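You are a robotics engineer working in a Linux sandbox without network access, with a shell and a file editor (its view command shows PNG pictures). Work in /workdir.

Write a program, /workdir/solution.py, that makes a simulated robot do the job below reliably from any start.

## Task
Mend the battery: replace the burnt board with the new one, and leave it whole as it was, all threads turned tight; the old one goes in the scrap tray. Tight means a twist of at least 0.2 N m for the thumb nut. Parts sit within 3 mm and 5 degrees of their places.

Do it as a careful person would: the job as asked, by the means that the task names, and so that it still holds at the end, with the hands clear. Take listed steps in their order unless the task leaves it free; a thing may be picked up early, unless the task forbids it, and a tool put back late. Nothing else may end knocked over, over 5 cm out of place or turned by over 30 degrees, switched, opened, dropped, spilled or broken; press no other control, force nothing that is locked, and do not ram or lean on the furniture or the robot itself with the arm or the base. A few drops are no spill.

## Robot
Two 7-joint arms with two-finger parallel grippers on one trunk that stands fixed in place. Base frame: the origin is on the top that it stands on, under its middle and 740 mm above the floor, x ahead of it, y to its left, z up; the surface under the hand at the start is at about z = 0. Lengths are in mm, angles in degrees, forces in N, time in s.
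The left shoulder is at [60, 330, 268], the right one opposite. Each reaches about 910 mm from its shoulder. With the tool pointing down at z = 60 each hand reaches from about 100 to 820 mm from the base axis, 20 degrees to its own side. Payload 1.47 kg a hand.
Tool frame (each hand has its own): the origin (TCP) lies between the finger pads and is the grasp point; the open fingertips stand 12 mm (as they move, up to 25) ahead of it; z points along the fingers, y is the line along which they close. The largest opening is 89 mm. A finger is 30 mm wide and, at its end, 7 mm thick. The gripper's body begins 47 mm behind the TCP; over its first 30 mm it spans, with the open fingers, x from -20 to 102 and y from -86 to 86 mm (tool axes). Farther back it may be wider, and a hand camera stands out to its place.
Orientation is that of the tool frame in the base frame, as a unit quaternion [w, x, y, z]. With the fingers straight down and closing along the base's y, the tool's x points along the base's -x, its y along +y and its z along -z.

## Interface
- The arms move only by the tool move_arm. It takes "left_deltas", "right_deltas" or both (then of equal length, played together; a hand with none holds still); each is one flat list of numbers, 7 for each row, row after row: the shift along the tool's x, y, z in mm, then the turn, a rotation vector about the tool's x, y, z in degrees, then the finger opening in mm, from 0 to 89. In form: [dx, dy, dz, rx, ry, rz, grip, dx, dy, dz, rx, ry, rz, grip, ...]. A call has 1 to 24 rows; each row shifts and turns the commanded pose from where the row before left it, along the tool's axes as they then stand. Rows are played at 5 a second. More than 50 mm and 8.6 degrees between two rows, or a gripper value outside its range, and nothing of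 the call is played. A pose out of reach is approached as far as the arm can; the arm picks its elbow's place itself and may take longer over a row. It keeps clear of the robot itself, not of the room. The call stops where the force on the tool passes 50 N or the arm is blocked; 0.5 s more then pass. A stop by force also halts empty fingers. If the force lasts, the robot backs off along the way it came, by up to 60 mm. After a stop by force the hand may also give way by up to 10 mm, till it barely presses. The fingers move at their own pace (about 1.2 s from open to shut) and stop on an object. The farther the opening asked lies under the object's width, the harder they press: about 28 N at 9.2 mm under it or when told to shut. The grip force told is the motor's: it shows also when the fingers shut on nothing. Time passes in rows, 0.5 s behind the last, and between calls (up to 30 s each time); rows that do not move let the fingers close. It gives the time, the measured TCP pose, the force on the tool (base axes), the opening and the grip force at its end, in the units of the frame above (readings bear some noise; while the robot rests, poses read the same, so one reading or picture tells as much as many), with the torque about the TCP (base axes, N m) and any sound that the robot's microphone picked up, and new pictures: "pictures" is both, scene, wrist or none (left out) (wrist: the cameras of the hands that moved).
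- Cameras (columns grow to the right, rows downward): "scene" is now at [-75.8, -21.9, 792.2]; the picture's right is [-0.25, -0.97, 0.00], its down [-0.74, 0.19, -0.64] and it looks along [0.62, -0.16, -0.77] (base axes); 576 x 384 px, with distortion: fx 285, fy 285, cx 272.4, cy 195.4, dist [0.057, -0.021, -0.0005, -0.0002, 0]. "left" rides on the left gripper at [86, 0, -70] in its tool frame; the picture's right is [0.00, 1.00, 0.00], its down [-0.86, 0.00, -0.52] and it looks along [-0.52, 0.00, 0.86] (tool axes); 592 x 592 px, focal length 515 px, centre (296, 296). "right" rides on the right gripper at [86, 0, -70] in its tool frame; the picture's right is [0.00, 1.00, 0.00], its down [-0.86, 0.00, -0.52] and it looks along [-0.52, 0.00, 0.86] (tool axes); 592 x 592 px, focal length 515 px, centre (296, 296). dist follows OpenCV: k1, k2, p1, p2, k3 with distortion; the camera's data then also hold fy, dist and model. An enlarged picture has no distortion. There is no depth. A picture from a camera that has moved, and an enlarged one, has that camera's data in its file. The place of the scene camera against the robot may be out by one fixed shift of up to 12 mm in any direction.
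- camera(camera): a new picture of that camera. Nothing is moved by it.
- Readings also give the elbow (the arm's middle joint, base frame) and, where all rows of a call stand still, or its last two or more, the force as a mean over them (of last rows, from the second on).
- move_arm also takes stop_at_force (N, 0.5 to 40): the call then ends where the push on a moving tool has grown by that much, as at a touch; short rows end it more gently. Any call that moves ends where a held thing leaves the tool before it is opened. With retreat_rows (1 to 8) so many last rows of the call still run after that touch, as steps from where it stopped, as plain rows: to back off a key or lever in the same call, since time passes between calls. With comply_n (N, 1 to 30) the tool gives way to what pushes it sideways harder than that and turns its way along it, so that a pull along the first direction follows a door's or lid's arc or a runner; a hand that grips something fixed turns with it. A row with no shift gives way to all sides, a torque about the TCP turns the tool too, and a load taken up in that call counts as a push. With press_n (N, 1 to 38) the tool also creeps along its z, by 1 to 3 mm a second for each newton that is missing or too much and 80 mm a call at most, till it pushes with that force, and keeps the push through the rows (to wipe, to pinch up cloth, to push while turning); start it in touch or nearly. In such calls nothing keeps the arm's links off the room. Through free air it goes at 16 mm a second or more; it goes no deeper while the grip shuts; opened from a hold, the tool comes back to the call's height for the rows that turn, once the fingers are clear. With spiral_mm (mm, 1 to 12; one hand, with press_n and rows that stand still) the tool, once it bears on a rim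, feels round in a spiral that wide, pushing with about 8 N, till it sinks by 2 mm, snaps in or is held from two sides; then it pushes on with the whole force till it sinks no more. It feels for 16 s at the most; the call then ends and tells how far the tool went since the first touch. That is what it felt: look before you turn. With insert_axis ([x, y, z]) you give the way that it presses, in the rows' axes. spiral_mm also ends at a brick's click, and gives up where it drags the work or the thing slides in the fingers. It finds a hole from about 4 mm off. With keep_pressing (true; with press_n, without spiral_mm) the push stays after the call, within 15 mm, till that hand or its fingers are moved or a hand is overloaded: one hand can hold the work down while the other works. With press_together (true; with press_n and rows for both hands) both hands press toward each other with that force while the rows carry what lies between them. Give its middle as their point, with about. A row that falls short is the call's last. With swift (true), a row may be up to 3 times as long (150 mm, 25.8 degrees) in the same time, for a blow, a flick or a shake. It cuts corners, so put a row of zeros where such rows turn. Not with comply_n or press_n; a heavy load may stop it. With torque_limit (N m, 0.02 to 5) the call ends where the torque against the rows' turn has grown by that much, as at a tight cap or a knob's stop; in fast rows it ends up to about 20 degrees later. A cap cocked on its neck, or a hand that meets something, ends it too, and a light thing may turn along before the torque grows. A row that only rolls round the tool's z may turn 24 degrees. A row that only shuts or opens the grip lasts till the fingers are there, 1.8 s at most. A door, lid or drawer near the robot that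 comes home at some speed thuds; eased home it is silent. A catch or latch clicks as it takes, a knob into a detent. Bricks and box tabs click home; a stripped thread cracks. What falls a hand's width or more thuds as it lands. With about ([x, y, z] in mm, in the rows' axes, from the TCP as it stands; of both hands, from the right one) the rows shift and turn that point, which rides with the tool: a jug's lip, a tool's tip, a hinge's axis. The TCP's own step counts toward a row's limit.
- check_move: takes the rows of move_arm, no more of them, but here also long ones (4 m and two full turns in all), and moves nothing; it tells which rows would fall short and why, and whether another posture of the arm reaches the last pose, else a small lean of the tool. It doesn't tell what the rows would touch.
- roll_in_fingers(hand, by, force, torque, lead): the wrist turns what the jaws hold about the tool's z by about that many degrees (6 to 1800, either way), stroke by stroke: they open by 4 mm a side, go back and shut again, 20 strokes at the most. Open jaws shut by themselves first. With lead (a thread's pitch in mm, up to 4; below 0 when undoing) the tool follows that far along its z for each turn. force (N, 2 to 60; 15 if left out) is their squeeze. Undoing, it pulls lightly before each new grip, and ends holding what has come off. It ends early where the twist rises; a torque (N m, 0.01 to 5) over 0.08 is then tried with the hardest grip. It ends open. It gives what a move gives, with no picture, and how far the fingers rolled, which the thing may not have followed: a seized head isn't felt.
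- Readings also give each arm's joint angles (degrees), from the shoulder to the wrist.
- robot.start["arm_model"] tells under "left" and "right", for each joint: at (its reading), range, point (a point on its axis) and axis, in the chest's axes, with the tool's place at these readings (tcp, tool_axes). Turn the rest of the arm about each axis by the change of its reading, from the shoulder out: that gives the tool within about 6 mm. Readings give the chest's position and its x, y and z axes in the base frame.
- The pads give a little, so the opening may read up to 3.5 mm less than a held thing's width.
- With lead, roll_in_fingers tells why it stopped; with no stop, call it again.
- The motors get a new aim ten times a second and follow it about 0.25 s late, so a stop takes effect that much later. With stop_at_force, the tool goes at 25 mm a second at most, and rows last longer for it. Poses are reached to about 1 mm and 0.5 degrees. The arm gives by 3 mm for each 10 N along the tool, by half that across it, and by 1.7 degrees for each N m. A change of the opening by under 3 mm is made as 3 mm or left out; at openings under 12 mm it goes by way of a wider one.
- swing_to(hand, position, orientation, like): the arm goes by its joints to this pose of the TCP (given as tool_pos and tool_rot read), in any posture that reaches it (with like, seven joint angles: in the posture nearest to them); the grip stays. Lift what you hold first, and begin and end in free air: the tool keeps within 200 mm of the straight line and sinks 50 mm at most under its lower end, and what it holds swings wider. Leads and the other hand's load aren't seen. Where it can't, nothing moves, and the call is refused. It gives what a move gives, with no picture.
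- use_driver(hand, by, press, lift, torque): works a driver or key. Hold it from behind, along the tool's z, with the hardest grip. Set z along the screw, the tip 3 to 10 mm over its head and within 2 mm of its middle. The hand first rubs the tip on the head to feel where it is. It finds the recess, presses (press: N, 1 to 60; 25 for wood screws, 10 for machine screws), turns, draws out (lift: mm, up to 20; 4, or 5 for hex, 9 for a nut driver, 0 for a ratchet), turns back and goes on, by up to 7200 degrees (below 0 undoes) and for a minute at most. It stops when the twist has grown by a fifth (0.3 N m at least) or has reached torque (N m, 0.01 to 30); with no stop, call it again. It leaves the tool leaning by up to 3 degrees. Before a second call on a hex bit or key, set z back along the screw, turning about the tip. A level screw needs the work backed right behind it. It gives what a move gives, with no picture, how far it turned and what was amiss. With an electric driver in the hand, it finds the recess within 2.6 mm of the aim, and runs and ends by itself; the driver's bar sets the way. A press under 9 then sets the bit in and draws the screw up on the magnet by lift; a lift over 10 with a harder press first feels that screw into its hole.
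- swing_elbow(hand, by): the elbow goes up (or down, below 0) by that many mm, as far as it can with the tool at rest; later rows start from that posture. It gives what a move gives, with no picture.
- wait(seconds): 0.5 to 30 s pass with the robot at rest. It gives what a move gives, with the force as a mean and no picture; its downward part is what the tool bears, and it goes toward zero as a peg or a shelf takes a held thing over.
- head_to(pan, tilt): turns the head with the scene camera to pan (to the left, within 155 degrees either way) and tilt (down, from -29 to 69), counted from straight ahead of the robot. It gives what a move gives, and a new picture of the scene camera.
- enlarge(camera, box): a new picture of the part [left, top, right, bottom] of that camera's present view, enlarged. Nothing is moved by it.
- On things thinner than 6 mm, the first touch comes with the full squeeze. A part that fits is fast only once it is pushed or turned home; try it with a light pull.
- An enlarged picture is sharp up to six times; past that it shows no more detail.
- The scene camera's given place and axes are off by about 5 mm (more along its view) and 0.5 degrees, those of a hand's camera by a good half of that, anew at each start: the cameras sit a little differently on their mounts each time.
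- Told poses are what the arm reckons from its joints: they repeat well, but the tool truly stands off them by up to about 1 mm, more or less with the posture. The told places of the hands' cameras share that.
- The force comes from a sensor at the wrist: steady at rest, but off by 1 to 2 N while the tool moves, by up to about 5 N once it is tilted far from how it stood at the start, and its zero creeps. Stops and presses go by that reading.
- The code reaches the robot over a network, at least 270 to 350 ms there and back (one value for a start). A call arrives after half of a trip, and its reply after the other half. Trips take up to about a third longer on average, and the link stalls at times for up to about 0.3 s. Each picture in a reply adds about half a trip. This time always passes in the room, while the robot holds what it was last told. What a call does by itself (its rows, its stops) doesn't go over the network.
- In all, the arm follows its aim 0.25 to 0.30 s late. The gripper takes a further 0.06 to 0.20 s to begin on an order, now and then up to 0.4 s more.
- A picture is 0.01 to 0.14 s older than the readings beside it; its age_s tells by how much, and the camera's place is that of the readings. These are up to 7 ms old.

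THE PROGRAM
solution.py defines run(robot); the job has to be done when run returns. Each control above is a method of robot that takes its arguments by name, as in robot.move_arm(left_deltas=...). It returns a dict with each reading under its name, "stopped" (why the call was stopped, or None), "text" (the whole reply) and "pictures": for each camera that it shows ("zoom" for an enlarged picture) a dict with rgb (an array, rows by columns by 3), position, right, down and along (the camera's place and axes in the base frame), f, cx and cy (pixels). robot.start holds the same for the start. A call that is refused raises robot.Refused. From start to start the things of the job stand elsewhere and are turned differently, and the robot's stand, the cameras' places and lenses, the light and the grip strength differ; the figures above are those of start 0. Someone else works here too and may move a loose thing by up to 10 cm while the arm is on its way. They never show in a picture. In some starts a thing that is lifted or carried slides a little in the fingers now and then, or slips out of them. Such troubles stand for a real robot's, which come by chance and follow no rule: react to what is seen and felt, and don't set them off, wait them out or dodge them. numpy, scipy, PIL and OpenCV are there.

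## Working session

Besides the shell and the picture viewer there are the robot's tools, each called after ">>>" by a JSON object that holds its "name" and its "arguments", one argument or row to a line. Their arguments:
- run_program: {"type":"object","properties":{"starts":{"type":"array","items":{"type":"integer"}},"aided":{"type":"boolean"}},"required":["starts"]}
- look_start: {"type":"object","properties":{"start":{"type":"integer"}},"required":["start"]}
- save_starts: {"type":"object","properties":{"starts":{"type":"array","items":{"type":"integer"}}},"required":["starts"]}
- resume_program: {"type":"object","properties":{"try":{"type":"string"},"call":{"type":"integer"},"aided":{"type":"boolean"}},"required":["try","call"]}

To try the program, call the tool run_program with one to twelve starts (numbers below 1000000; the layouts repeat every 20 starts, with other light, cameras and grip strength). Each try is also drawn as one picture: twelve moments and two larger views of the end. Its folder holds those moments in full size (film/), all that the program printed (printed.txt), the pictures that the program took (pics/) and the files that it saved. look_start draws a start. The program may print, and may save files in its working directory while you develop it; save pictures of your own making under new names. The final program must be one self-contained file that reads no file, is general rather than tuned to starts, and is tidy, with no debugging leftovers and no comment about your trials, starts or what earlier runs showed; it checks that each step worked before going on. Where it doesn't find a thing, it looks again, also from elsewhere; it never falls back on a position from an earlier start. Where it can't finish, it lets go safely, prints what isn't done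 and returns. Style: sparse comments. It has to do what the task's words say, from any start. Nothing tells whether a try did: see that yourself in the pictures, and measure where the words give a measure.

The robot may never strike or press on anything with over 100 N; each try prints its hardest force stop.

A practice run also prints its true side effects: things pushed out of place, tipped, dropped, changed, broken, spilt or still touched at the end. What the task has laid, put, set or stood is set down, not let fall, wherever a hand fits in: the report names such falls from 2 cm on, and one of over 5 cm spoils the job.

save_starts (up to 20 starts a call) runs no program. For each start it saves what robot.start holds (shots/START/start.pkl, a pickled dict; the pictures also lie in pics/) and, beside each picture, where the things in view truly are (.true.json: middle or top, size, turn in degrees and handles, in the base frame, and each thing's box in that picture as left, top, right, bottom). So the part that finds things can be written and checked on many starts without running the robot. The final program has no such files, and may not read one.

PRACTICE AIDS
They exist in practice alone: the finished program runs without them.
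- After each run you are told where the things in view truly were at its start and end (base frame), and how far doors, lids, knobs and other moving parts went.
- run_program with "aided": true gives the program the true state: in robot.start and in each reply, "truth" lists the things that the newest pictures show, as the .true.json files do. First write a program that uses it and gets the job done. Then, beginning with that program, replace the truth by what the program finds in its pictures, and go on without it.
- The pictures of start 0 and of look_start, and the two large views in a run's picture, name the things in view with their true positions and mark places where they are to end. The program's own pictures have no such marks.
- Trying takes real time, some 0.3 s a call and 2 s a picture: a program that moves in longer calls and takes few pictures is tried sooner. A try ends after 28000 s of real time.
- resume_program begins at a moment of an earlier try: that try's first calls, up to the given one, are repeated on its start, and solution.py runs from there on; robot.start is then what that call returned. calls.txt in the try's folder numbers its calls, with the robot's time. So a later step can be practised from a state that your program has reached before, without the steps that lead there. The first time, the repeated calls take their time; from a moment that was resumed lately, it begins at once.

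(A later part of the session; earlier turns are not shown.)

```bash
cd /workdir; ls dev; wc -l dev/*.py; cat dev/build.sh
```

```text
a_geom.py
b_arm.py
build.sh
c_view.py
d_shapes.py
e_bench.py
f_job.py
fake.py
lib0.py
mont.py
ortho.py
p1.py
p2.py
p3.py
p4.py
p5.py
p6.py
p7.py
p8.py
p9.py
rect.py
show.sh
spy.py
table.py
vt.py
  111 dev/a_geom.py
  141 dev/b_arm.py
   80 dev/c_view.py
  193 dev/d_shapes.py
  147 dev/e_bench.py
  607 dev/f_job.py
   27 dev/fake.py
   82 dev/lib0.py
   11 dev/mont.py
   23 dev/ortho.py
   18 dev/p1.py
   18 dev/p2.py
   32 dev/p3.py
   17 dev/p4.py
   22 dev/p5.py
   43 dev/p6.py
   63 dev/p7.py
   41 dev/p8.py
   24 dev/p9.py
   20 dev/rect.py
   32 dev/spy.py
   13 dev/table.py
   47 dev/vt.py
 1812 total
#!/bin/bash
# build.sh dev [extra.py] | final
cd /workdir
if [ "$1" = final ]; then cat dev/a_geom.py dev/b_arm.py dev/c_view.py dev/d_shapes.py dev/e_bench.py dev/f_job.py | grep -v '# dbg$' > solution.py
else cat dev/a_geom.py dev/spy.py dev/b_arm.py dev/c_view.py dev/d_shapes.py dev/e_bench.py dev/f_job.py $2 > solution.py; fi
python3 -m py_compile solution.py && wc -l solution.py
```

```bash
cd /workdir; cat dev/a_geom.py dev/b_arm.py
```

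```text
"""Replace the burnt board of the scooter pack and close the pack again."""
import contextlib
import copy
import itertools
from collections import namedtuple
from functools import partial
from operator import itemgetter

import cv2
import numpy as np
from scipy import ndimage
from scipy.optimize import least_squares
from scipy.spatial.transform import Rotation

X, Y, Z = np.eye(3)


class Trouble(Exception):
    """A step cannot be finished."""


class Missing(Trouble):
    """A thing is not where it was thought to be."""

    def __init__(self, thing):
        super().__init__(f"the {thing.name} is not to be found")
        self.thing = thing


# ---------------------------------------------------------------- geometry

def pose(p=(0, 0, 0), turn=(0, 0, 0)):
    """Rigid transform from a shift in mm and a rotation vector in degrees."""
    T = np.eye(4)
    T[:3, :3] = Rotation.from_rotvec(np.array(turn, float), degrees=True).as_matrix()
    T[:3, 3] = p
    return T


def flat(x, y, z, yaw):
    return pose((x, y, z), (0, 0, yaw))


def inv(T):
    return np.linalg.inv(T)


def apply(T, points):
    return np.asarray(points) @ T[:3, :3].T + T[:3, 3]


def raised(T, dz):
    return pose((0, 0, dz)) @ T


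def backed(T, distance):
    return T @ pose((0, 0, -distance))


def at_height(T, z):
    return raised(T, z - T[2, 3])


def turn_of(T):
    return Rotation.from_matrix(T[:3, :3]).as_rotvec(degrees=True)


def yaw_of(T):
    return np.degrees(np.arctan2(T[1, 0], T[0, 0]))


def tilt_of(T):
    return np.degrees(np.arccos(min(1.0, abs(T[2, 2]))))


def wrap(angle):
    return (angle + 180) % 360 - 180


def norm(v):
    return np.linalg.norm(v, axis=-1)


def unit(v):
    return v / norm(v)[..., None]


def apart(A, B):
    """Distance and angle between two poses."""
    D = inv(A) @ B
    return norm(D[:3, 3]), norm(turn_of(D))


def line(A, B, step=40.0, turn=8.0):
    """Poses on the straight way from A (left out) to B."""
    spin = turn_of(inv(A) @ B)
    n = int(max(1, np.ceil(norm(B[:3, 3] - A[:3, 3]) / step), np.ceil(norm(spin) / turn)))
    poses = []
    for t in np.arange(1, n + 1) / n:
        T = A @ pose(turn=spin * t)
        T[:3, 3] = A[:3, 3] + t * (B[:3, 3] - A[:3, 3])
        poses.append(T)
    return poses


def through(start, stations):
    return [T for A, B in zip([start] + stations, stations) for T in line(A, B) if max(apart(A, B)) > 0.01]


def lattice(xs, ys, zs):
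    return np.array(list(itertools.product(xs, ys, zs)), float)
# ---------------------------------------------------------------- arms

TIP = 24.5  # fingertips ahead of the TCP at a narrow opening
FINGER_HALF = 15.0
WRIST_BACK, WRIST_OFFSET = 247.0, 76.0
REACH = (135.0, 643.0)  # from the shoulder to the wrist centre
ROLL_STEP = 23.9
WIDE = 89.0


def grip_pose(turn, height, lean=0.0):
    """Tool pose in a thing's frame, with the fingers' lowest edge at this height."""
    corner = FINGER_HALF * np.sin(np.radians(lean))
    return backed(pose(turn=(0, 0, turn)) @ pose((corner, 0, height + abs(corner)), (180, 0, 0))
                  @ pose(turn=(0, lean, 0)), TIP)


class Arm:
    """One arm. `tool` is its measured pose, `aim` the commanded one, `grip` how it holds `held`."""

    def __init__(self, robot, side):
        self.robot, self.side = robot, side
        self.sign = 1 if side == "left" else -1
        self.shoulder = np.add(robot.start["chest position"], robot.start["arm_model"][side]["point"][0])
        self.mount = np.eye(4)
        self.held = self.grip = None
        self.read(robot.start)
        self.aim, self.opening = self.tool, WIDE

    def read(self, reply):
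        w, x, y, z = reply[self.side + "_tool_rot"]
        self.tool = pose(reply[self.side + "_tool_pos"], Rotation.from_quat([x, y, z, w]).as_rotvec(degrees=True))
        self.force = np.array(reply[self.side + "_force"])
        self.twist = reply[self.side + "_moment"][2]
        self.gap = reply[self.side + "_finger_gap"]
        self.joints = reply[self.side + "_joint angles"]
        if self.held:
            thing = self.held
            thing.pose = self.tool @ inv(self.grip.pose)
            if self.gap < self.grip.width - 4:
                self.held = None
                raise Missing(thing)

    def look(self):
        reply = self.robot.camera(camera=self.side)
        self.read(reply)
        return View(reply["pictures"][self.side], self)

    def outward(self, p, axis):
        v = p - WRIST_BACK * axis - self.shoulder
        return unit(v - (v @ axis) * axis)

    def stretch(self, T):
        p, axis = T[:3, 3], T[:3, 2]
        return norm(p - WRIST_BACK * axis - WRIST_OFFSET * self.outward(p, axis) - self.shoulder)

    def roll(self, T):
        """Angle of the last joint about the tool's z, with the elbow up."""
        out = self.outward(T[:3, 3], T[:3, 2])
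        return np.degrees(np.arctan2(np.cross(out, T[:3, 0]) @ T[:3, 2], out @ T[:3, 0]))

    def present_roll(self):
        joint = -self.sign * self.joints[6]
        return joint + wrap(self.roll(self.aim) - joint)

    def posed(self, p, roll, axis=-Z):
        p = np.asarray(p, float)
        out = self.outward(p, axis)
        T = pose(p)
        T[:3, :3] = np.column_stack([out, np.cross(axis, out), axis])
        return T @ pose(turn=(0, 0, roll))

    def sweep(self, start, roll, goal, bend):
        """Stations that keep the last joint within its range; with bend 1 they circle the shoulder."""
        a, b = start[:3, 3] - self.shoulder, goal[:3, 3] - self.shoulder
        bearing = np.arctan2(a[1], a[0])
        swing = np.radians(wrap(np.degrees(np.arctan2(b[1], b[0]) - bearing)))
        count = int(np.clip(max(norm(b - a) / 70, abs(self.roll(goal) - roll) / 32), 0, 7)) + 1
        stations = []
        for t in np.arange(1, count + 1) / count:
            straight = a + t * (b - a)
            radius, angle = (1 - t) * norm(a[:2]) + t * norm(b[:2]), bearing + t * swing
            circling = np.array([radius * np.cos(angle), radius * np.sin(angle), straight[2]])
            stations.append(self.posed(self.shoulder + straight + bend * (circling - straight),
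                                       (1 - t) * roll + t * self.roll(goal),
                                       unit((1 - t) * start[:3, 2] + t * goal[:3, 2])))
        return stations

    def rows(self, poses, openings):
        rows = []
        for last, T, opening in zip([self.aim] + poses, poses, openings):
            D = inv(last) @ T
            rows += [*D[:3, 3], *turn_of(D), opening]
        return {self.side + "_deltas": [round(float(v), 4) for v in rows]}

    def can_follow(self, stations):
        picks = np.unique(np.linspace(0, len(stations) - 1, 24).round().astype(int))
        try:
            reply = self.robot.check_move(**self.rows([stations[i] for i in picks], [self.opening] * 24))
        except self.robot.Refused:
            return False
        return "fall short" not in reply["text"]

    def play(self, poses, openings=None, **options):
        """Follow the poses, one a row. Returns why the arm stopped early, or None."""
        openings = openings or [self.opening] * len(poses)
        for i in range(0, len(poses), 24):
            part = poses[i:i + 24]
            reply = self.robot.move_arm(**self.rows(part, openings[i:]), **options)
            self.aim, self.opening = part[-1], openings[i + len(part) - 1]
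            stopped = reply["stopped"]
            try:
                self.read(reply)
            finally:
                if not stopped and apart(self.tool, self.aim)[0] > 12:
                    stopped = "it fell short"
                if stopped:
                    self.aim = self.tool
            if stopped:
                return stopped
        return None

    def follow(self, stations):
        """Pass the stations in free air and come to rest at the last."""
        stopped = self.play(through(self.aim, stations) + stations[-1:])
        if stopped:
            self.rest()
            raise Trouble(f"the {self.side} arm was stopped ({stopped})")

    def feel(self, T, step=1.5, force=4):
        """Move to T in short rows. Returns whether a touch ended it."""
        return bool(self.play(line(self.aim, T, step), stop_at_force=force))

    def rest(self, rows=2):
        self.play([self.aim] * rows)

    def fingers(self, opening):
        self.opening = opening
        self.rest(1)
```

```bash
cd /workdir; cat dev/c_view.py dev/d_shapes.py
```

```text
# ---------------------------------------------------------------- pictures

def ramp(value, low, high):
    return np.clip((value - low) / (high - low), 0, 1)


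class View:
    """One picture with its camera, its colour classes and what the fingers hide."""

    def __init__(self, picture, arm=None):
        self.told = pose(picture["position"])
        self.told[:3, :3] = Rotation.from_matrix(
            np.column_stack([picture[k] for k in ("right", "down", "along")])).as_matrix()
        self.arm = arm
        if arm:
            self.tool, self.gap = arm.tool, arm.gap
        self.focal = np.array([picture["f"], picture.get("fy", picture["f"])])
        self.middle = np.array([picture["cx"], picture["cy"]]) - 0.5
        self.dist = picture.get("dist", np.zeros(5))
        self.rgb = cv2.GaussianBlur(np.float32(picture["rgb"]), (0, 0), 0.6)
        self.layers = self.classify()
        self.layers["covered"] = np.zeros(self.rgb.shape[:2], np.float32)

    def classify(self):
        r, g, b = np.moveaxis(self.rgb, 2, 0) + 4
        top, low = np.maximum(np.maximum(r, g), b), np.minimum(np.minimum(r, g), b)
        green = ramp((g - np.maximum(r, (r + 3 * b) / 4)) / top, 0.08, 0.16) * ramp(top, 30, 45)
        level = np.median(g[green > 0.9]) if (green > 0.9).mean() > 0.03 else 115.0
        plain = 1 - ramp((top - low) / top, 0.2, 0.32)
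        return {
            "green": green,
            "yellow": ramp((np.minimum(r, g) - b) / top, 0.12, 0.25) * ramp(g / r, 0.55, 0.65) * ramp(r / g, 0.85, 0.95),
            "blue": ramp((b - g) / top, 0.06, 0.16) * ramp((b - r) / top, 0.1, 0.2),
            "red": ramp((r - g) / top, 0.3, 0.45) * ramp((b - g) / top, -0.16, -0.1),
            "grey": plain * ramp(g / level, 0.8, 1.0),
            "light": g / level,
            "warm": cv2.morphologyEx(((r + g) / 2 - b) / level, cv2.MORPH_CLOSE, np.ones((5, 5))),
            "bluish": (b - g) / level,
            "reddish": (r - g) / level,
        }

    @property
    def camera(self):
        return self.told @ self.arm.mount if self.arm else self.told

    def project(self, points):
        p = apply(inv(self.camera), points)
        xy = p[..., :2] / np.maximum(p[..., 2:], 1.0)
        rr = np.minimum((xy ** 2).sum(-1, keepdims=True), 2.0)
        return xy * (1 + self.dist[0] * rr + self.dist[1] * rr ** 2) * self.focal + self.middle

    def behind(self, points):
        """This view without what the body spanned by the points covers."""
        view = copy.copy(self)
        view.layers = dict(self.layers, covered=self.layers["covered"].copy())
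        if apply(inv(self.camera), points)[:, 2].min() > 10:
            outline = cv2.convexHull(np.int32(self.project(points)))
            cv2.fillConvexPoly(view.layers["covered"], outline, 1.0)
            cv2.polylines(view.layers["covered"], [outline], True, 1.0, 8)
        return view

    def in_sight(self, points, margin=2):
        pixels = self.project(points)
        seen = (pixels >= margin).all(-1) & (pixels <= np.array(self.rgb.shape[1::-1]) - 1 - margin).all(-1)
        seen &= self.read("covered", pixels) < 0.5
        if self.arm:
            eye = apply(inv(self.tool), self.camera[:3, 3])
            ray = apply(inv(self.tool), points) - eye
            ahead, across = np.maximum(ray[..., 2], 1e-3), np.maximum(-ray[..., 0], 1e-3)
            enters = (eye[0] - FINGER_HALF - 3) / across
            leaves = np.minimum(np.minimum((eye[0] + FINGER_HALF + 3) / across, (TIP + 1 - eye[2]) / ahead), 1)
            seen &= (leaves < enters) | (abs(eye[1] + leaves * ray[..., 1]) < self.gap / 2 - 2)
        return seen

    def read(self, layer, pixels):
        if layer.startswith("not "):
            return 1 - self.read(layer[4:], pixels)
        return ndimage.map_coordinates(self.layers[layer], [pixels[..., 1], pixels[..., 0]], order=1, mode="nearest")


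# ---------------------------------------------------------------- shapes

# A patch is a level set of points that should show one colour. A rim is an edge across which a
# layer of the picture falls; where its side wall is in view it is sought `drop` lower, or not at all.
Patch = namedtuple("Patch", "colour weight points")
Rim = namedtuple("Rim", "layer drop points normals")
Shape = namedtuple("Shape", "symmetry patches rims")


def patch(colour, weight, xs, ys, z):
    return Patch(colour, weight, lattice(xs, ys, [z]))


def rectangle(x, y, length, width, z, step=4.0):
    points, normals = [], []
    for normal, along, out, span in ((X, Y, length, width), (Y, X, width, length)):
        for sign, t in itertools.product((-1, 1), np.linspace(-0.45, 0.45, max(2, int(span / step)))):
            points.append((x, y, z) + sign * normal * out / 2 + along * span * t)
            normals.append(sign * normal)
    return np.array(points), np.array(normals)


def circle(x, y, radius, z, count, hole=False):
    angles = np.arange(count) * 2 * np.pi / count
    spokes = np.column_stack([np.cos(angles), np.sin(angles), np.zeros(count)])
    return (x, y, z) + radius * spokes, -spokes if hole else spokes


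def border(colour, weight, length, width, z, step):
    return Patch(colour, weight, rectangle(0, 0, length, width, z, step)[0])


def shifted(rims, offset):
    return [rim._replace(points=rim.points + offset) for rim in rims]


PACK_TOP, HATCH_TOP, STUD_TOP, BOARD_SEAT, TRAY_FLOOR = 68.0, 72.0, 80.0, 50.0, 4.0
BAY_X, STUDS_X = 30.0, (-40.0, 100.0)
LEAFLET_SLOPE = np.tan(np.radians(30))

NUT = Shape(0, [
    Patch("yellow", 2, circle(0, 0, 8.5, 15, 12)[0]),
    Patch("not yellow", 1, circle(0, 0, 24, 8, 16)[0]),
], [
    Rim("warm", None, *circle(0, 0, 12.3, 15, 48)),
    Rim("light", 0, *circle(0, 0, 3.2, 15, 24, hole=True)),
])
HELD_NUT = NUT._replace(rims=[Rim("warm", 0, *circle(0, 0, 12.0, 15, 48)), NUT.rims[1]])
HATCH = Shape(180, [
    border("grey", 2, 160, 66, 4, 12),
    patch("grey", 1, (-50, -40, 40, 50), (-18, 0, 18), 4),
    border("not grey", 3, 180, 85, 2, 12),
], [
    Rim("light", None, *rectangle(0, 0, 170.3, 76.3, 4)),
    Rim("light", 0, *circle(-70, 0, 3.9, 4, 16, hole=True)),
    Rim("light", 0, *circle(70, 0, 3.9, 4, 16, hole=True)),
])
BOARD = Shape(360, [
    border("blue", 2, 86, 44, 2, 10),
    patch("yellow", 1, (38, 42), (7, 13, 19), 8),
    border("not blue", 2, 112, 68, 0, 10),
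], [
    Rim("bluish", 2, *rectangle(0, 0, 96, 52, 2, 2.5)),
    Rim("bluish", 0, *circle(-40, 16, 2.6, 2, 10, hole=True)),
    Rim("bluish", 0, *circle(40, -8, 2.6, 2, 10, hole=True)),
])
NEW_BOARD = BOARD._replace(patches=BOARD.patches + [
    patch("grey", 0.7, (-10, 0, 10), (-5.2, -1.7, 1.7, 5.2), 16), border("not red", 0.7, 124, 80, 0, 20)])
BURNT_BOARD = BOARD._replace(patches=BOARD.patches + [patch("not grey", 0.7, (-10, 0, 10), (-5.2, 1.7, 5.2), 16)])
TRAY = Shape(180, [
    border("red", 2, 146, 96, 28, 12),
    border("not red", 1, 182, 132, 15, 12),
], [
    Rim("reddish", None, *rectangle(0, 0, 160, 110, 29)),
])
PACK = Shape(360, [], [
    Rim("warm", 0, *rectangle(-94.2, 0, 58.8, 50.6, PACK_TOP, 2.5)),
    Rim("reddish", None, *rectangle(0, 0, 259.8, 89.8, PACK_TOP)),
])
CLOSED_PACK = Shape(360, [
    patch("yellow", 2, (-113, -93, -73), (-17, 0, 17), PACK_TOP),
    patch("not yellow", 1, (-113, -93, -73), (-37, 37), PACK_TOP),
    patch("yellow", 1, np.add.outer(STUDS_X, (-6, 6)).ravel(), (-6, 6), 87),
    patch("grey", 2, np.arange(-15, 80, 15), (-28, -18, 18, 28), HATCH_TOP),
    border("green", 2, 380, 220, 0, 30),
], PACK.rims + shifted(HATCH.rims[:1], (BAY_X, 0, PACK_TOP))
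   + [rim for x in STUDS_X for rim in shifted(NUT.rims, (x, 0, HATCH_TOP))])
OPEN_PACK = Shape(360, [], PACK.rims + [Rim("warm", 0, *rectangle(BAY_X + 54, 0, 6.4, 40.3, PACK_TOP, 2.0))])
LEAFLET = Shape(360, [
    patch("green", 3, np.arange(-200, 201, 25), (-108, -125), 0),
    patch("green", 2, (-240, -222, 222, 240), (-90, -60, -30), 0),
    patch("grey", 3, np.arange(-200, 201, 25), [-96 + 12 * LEAFLET_SLOPE], 12),
    patch("not green", 1, (-200, 200), (-60, -20, 20, 60), 0),
    patch("not green", 1, (-200, -100, 0, 100, 200), [-96 + 130 * LEAFLET_SLOPE], 130),
    patch("yellow", 1, (-175, -168, -38, -30), [-96 + 76 * LEAFLET_SLOPE], 76),
    patch("yellow", 0.5, (87, 97), [-96 + 58 * LEAFLET_SLOPE], 58),
], [])


# ---------------------------------------------------------------- finding and measuring

def evidence(views, colour, points):
    """+1 where the points show this colour, -1 where they don't, 0 where no view has them."""
    seen = [view.in_sight(points) for view in views]
    votes = [(2 * view.read(colour, view.project(points)) - 1) * s for view, s in zip(views, seen)]
    return sum(votes) / np.maximum(np.sum(seen, axis=0), 1)


def likeness(shape, views, T):
    return np.average([evidence(views, p.colour, apply(T, p.points)).mean() for p in shape.patches],
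                      weights=[p.weight for p in shape.patches])


def search(shape, views, centre, radius, z=0.0, step=4.0):
    """The most likely level pose at height z around centre, and its likeness from -1 to 1."""
    pad = int(max(norm(p.points[:, :2]).max() for p in shape.patches) / step) + 2
    inner = 2 * int(radius / step) + 1
    axis = (np.arange(inner + 2 * pad) - pad - inner // 2) * step
    grid = np.stack(np.meshgrid(centre[0] + axis, centre[1] + axis, [z], indexing="ij"), -1)[:, :, 0]
    maps = [np.float32(evidence(views, p.colour, grid + Z * p.points[0, 2]) * p.weight / len(p.points))
            for p in shape.patches]
    best, turn = (-np.inf, None), min(10.0, np.degrees(2.0 / pad))
    for yaw in np.arange(0, max(shape.symmetry, 1), turn):
        total = np.zeros((inner, inner), np.float32)
        for votes, p in zip(maps, shape.patches):
            for i, j, _ in np.rint(apply(flat(0, 0, 0, yaw), p.points) / step).astype(int) + pad:
                total += votes[i:i + inner, j:j + inner]
        total = cv2.GaussianBlur(total, (0, 0), 0.7)
        i, j = np.unravel_index(total.argmax(), total.shape)
        if total[i, j] > best[0]:
            best = total[i, j], flat(*grid[i + pad, j + pad], yaw)
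    return best[1], likeness(shape, views, best[1])


def edge_points(view, T, rim, reach):
    """Rim points, the pixels where they are seen, the direction across the edge, and how many were due."""
    facing = ((apply(inv(T), view.camera[:3, 3]) - rim.points) * rim.normals).sum(1) > 0
    points = rim.points - np.outer(facing, Z) * (rim.drop or 0)
    due = view.in_sight(apply(T, points), reach + 2) & view.in_sight(apply(T, points + 1.5 * rim.normals))
    if rim.drop is None:
        due &= ~facing
    points, normals = points[due], rim.normals[due]
    pixels = view.project(apply(T, points))
    across = unit(view.project(apply(T, points + 0.1 * np.cross(Z, normals))) - pixels)[:, ::-1] * (1, -1)
    across *= np.sign(((view.project(apply(T, points + 0.1 * normals)) - pixels) * across).sum(1))[:, None]
    offsets = np.arange(-reach - 2, reach + 2.1, 0.5)
    profile = view.read(rim.layer, pixels[:, None] + offsets[:, None] * across[:, None])
    fall, offsets = profile[:, :-4] - profile[:, 4:], offsets[2:-2]
    peak = (fall * (1 - 0.4 * (offsets / (reach + 1)) ** 2))[:, 2:-2].argmax(1) + 2
    near = peak[:, None] + np.arange(-2, 3)
    top = np.take_along_axis(fall, near, 1)
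    weights = np.maximum(top - top.min(1, keepdims=True), 1e-6)
    found = pixels + across * ((weights * offsets[near]).sum(1) / weights.sum(1))[:, None]
    clear = (top[:, 2] > 0.08) & (top[:, 2] >= top[:, [0, 4]].max(1))
    return points[clear], found[clear], across[clear], len(points)


def fit(shape, views, start, play, reaches=(12, 7, 4, 3), mount_play=None):
    """Refine a pose on the edges. Returns it with the share of edge points that agree.

    play is how far the pose may be off: mm along and degrees about its x, y, z.
    With mount_play the mounting of the views' hand camera is refined as well.
    """
    scale = np.array([*play, *(mount_play or ())], float)
    arm = views[0].arm
    mount = arm and arm.mount

    def placed(x):
        change = x * scale
        if mount_play:
            arm.mount = mount @ pose(change[6:9], change[9:])
        return start @ pose(change[:3], change[3:6])

    def misses(x):
        T = placed(x)
        return np.concatenate([((view.project(apply(T, points)) - found) * across).sum(1)
                               for view, points, found, across in matches])

    def cost(x):
        miss = misses(x)
        return np.concatenate([np.sign(miss) * np.sqrt(np.log1p((miss / width) ** 2)), x])

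    x = np.zeros(len(scale))
    for reach in reaches:
        matches, due, width = [], 0, reach / 4
        for view in views:
            points, found, across, counts = zip(*[edge_points(view, placed(x), rim, reach) for rim in shape.rims])
            matches.append((view, np.vstack(points), np.vstack(found), np.vstack(across)))
            due += sum(counts)
        x = least_squares(cost, x, max_nfev=12).x
    return placed(x), (abs(misses(x)) < 1.5).sum() / max(due, 20)
```

```bash
cd /workdir; cat dev/e_bench.py
```

```text
# ---------------------------------------------------------------- the bench and what is on it

Grip = namedtuple("Grip", "cost pose width")
NUT_GRIPS = [Grip(0, grip_pose(turn, 2.5), 25.2) for turn in range(0, 360, 30)]
HATCH_GRIPS = [Grip(0, grip_pose(turn, 6), 11.9) for turn in (0, 180)]
BOARD_GRIPS = [Grip(abs(lean) / 10 + cost, grip_pose(turn, 4, lean), width)
               for turn, width, cost in ((0, 18.0, 0), (180, 18.0, 0), (90, 29.0, 2), (270, 29.0, 2))
               for lean in (0, -15, 15, -25, 25, 35)]

HAND = np.vstack([lattice((-20, 20), (-50, 50), [-25]), lattice((-20, 20), (-86, 86), (-47, -77)),
                  lattice((50, 75, 102), (-35, 0, 35), (-47, -80, -110))]
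                 + [circle(0, 0, 48, z, 8)[0] for z in range(-77, -300, -40)])
FINGERS = lattice((-FINGER_HALF, FINGER_HALF), (-60, -30, 0, 30, 60), [TIP])
CELL = 10.0
GROUND = lattice(np.arange(-300, 1200, CELL), np.arange(-900, 900, CELL), [0]).reshape(150, 180, 3)


class Thing:
    def __init__(self, name, shape, size, grips=(), held_shape=None):
        self.name, self.shape, self.grips = name, shape, grips
        self.held_shape = held_shape or shape
        self.half = np.array(size) / 2
        self.hull = lattice(np.linspace(-1, 1, 5), (-1, 0, 1), (0, 2)) * self.half
        self.pose = None

    def distance(self, points):
        excess = abs(apply(inv(self.pose), points) - Z * self.half[2]) - self.half
        return norm(np.maximum(excess, 0)) + np.minimum(excess.max(-1), 0)

    def adopt(self, T):
        """Take a measured pose; of the poses that look alike, the one nearest to the last."""
        if self.pose is not None:
            change, symmetry = wrap(yaw_of(self.pose) - yaw_of(T)), self.shape.symmetry
            T = T @ pose(turn=(0, 0, round(change / symmetry) * symmetry if symmetry else change))
        self.pose = T


class Leaflet(Thing):
    def distance(self, points):
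        x, y, z = np.moveaxis(apply(inv(self.pose), points), -1, 0)
        front = (z * LEAFLET_SLOPE - self.half[1] - y) / np.hypot(1, LEAFLET_SLOPE)
        return np.max([front, abs(x) - self.half[0], y - self.half[1], z - 2 * self.half[2]], axis=0) - 10


class Goal(namedtuple("Goal", "cost base local")):
    """A place for a thing, in the frame of its base; without a base it is on the bench."""

    @property
    def pose(self):
        return self.base.pose @ self.local if self.base else self.local


class Bench:
    def __init__(self, arms):
        self.arms = arms
        self.pack = Thing("pack", CLOSED_PACK, (280, 104, STUD_TOP))
        self.tray = Thing("scrap tray", TRAY, (160, 110, 30))
        self.leaflet = Leaflet("leaflet", LEAFLET, (420, 193, 265))
        self.hatch = Thing("hatch", HATCH, (170, 76, 21), HATCH_GRIPS)
        self.nuts = [Thing("thumb nut", NUT, (26, 26, 15), NUT_GRIPS, HELD_NUT) for _ in STUDS_X]
        self.old = Thing("burnt board", BURNT_BOARD, (96, 52, 16), BOARD_GRIPS)
        self.new = Thing("new board", NEW_BOARD, (96, 52, 16), BOARD_GRIPS)
        self.things = [self.pack, self.tray, self.leaflet, self.hatch, self.old, self.new] + self.nuts
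        self.free = np.zeros(GROUND.shape[:2], bool)
        self.back = np.inf

    def map(self, views):
        """Note the bare mat, and the bench's back edge, where its frame stands."""
        for view in views:
            self.free |= evidence([view], "green", GROUND) > 0.5
        if self.pack.pose is not None:
            parts = ndimage.label(ndimage.binary_opening(self.free))[0]
            near = parts[(self.pack.distance(GROUND) < 120) & (parts > 0)]
            self.back = apply(inv(self.pack.pose), GROUND[np.isin(parts, near)])[:, 1].max(initial=200)

    def to_back(self, points):
        return self.back - apply(inv(self.pack.pose), points)[..., 1]

    def to_things(self, points, without=None):
        return np.min([t.distance(points) for t in self.things if t is not without and t.pose is not None], axis=0)

    def to_robot(self, points):
        posts = [np.zeros(2)] + [arm.shoulder[:2] for arm in self.arms]
        return np.min([norm(points[..., :2] - post) - 65 for post in posts], axis=0)

    def room(self, points, without=None):
        return min(points[..., 2].min(), self.to_things(points, without).min(), self.to_back(points).min())

    def level_under(self, T):
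        """Height of the surface that a thing seen at T lies on."""
        x, y, z = apply(inv(self.pack.pose), T[:3, 3])
        if abs(x) < 135 and abs(y) < 50:
            return min((BOARD_SEAT, PACK_TOP, HATCH_TOP, STUD_TOP), key=lambda level: abs(level - z))
        in_tray = self.tray.pose is not None and self.tray.distance(at_height(T, 15)[:3, 3]) < -5
        return TRAY_FLOOR if in_tray else 0.0

    def spots(self, thing, count=24):
        """Bare places on the mat for a thing, the ones near the pack first."""
        spare = np.minimum(self.to_things(GROUND + 5 * Z, thing), self.to_robot(GROUND) - 10) - 40
        spare = np.minimum(spare, CELL * ndimage.distance_transform_edt(self.free) - 25)
        cells = GROUND[::3, ::3][spare[::3, ::3] > thing.half[1]]
        goals = []
        for p in cells[np.argsort(norm(cells - self.pack.pose[:3, 3]))]:
            for yaw in range(0, 360, 30):
                T = flat(*p, yaw + yaw_of(self.pack.pose))
                i, j = np.rint((apply(T, thing.hull) - GROUND[0, 0]) / CELL).astype(int)[:, :2].T
                if (spare.take(i * spare.shape[1] + j, mode="clip") > 0).all():
                    goals.append(Goal(norm(p - self.pack.pose[:3, 3]) / 100, None, T))
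            if len(goals) > 12 * count:
                break
        return goals

    def occupied(self, thing, T, view):
        points = apply(T, lattice(np.linspace(-1, 1, 9), np.linspace(-1, 1, 5), [0]) * (thing.half + 10))
        return (evidence([view], "green", points) < -0.5).sum() > 4

    def block(self, T):
        self.free &= norm(GROUND - T[:3, 3]) > 30

    def strain(self, arm, T, thing=None):
        """How awkward a tool pose is for the arm; infinite where it is out of the question."""
        stretch, roll = arm.stretch(T), abs(arm.roll(T))
        if not REACH[0] < stretch < REACH[1] or roll > 168:
            return np.inf
        hand = apply(T, HAND)
        room = self.room(hand, thing)
        if room < 6:
            return np.inf
        return (max(0, 190 - stretch, stretch - 600) + max(0, roll - 120) + 2 * max(0, 25 - room)
                + max(0, 30 - self.to_robot(hand).min())) / 15

    def routes(self, arm, start, roll, goal, load=None, grip=None):
        """Ways from start to goal that keep the hand and its load off everything known, the lowest first."""
        body = np.vstack([HAND, FINGERS] + ([apply(inv(grip.pose), load.hull)] if load else []))
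        margin = min(20, *[self.room(apply(T, body), load) - 1 for T in (start, goal)])
        least = min(REACH[0], arm.stretch(start) - 5)
        for z in sorted({max(start[2, 3], goal[2, 3], z) for z in (0, 150, 210, 270, 350)}):
            above = at_height(start, z), at_height(goal, z)
            for bend in (0.5, 0, 1):
                stations = [above[0]] + arm.sweep(above[0], roll, above[1], bend) + [goal]
                poses = through(start, stations) or [goal]
                points = np.array([apply(T, body) for T in poses])
                if (all(least < arm.stretch(T) < REACH[1] for T in poses) and self.room(points, load) > margin
                        and (not load or self.to_robot(points[:, -len(load.hull):]).min() > 5)):
                    yield stations
```

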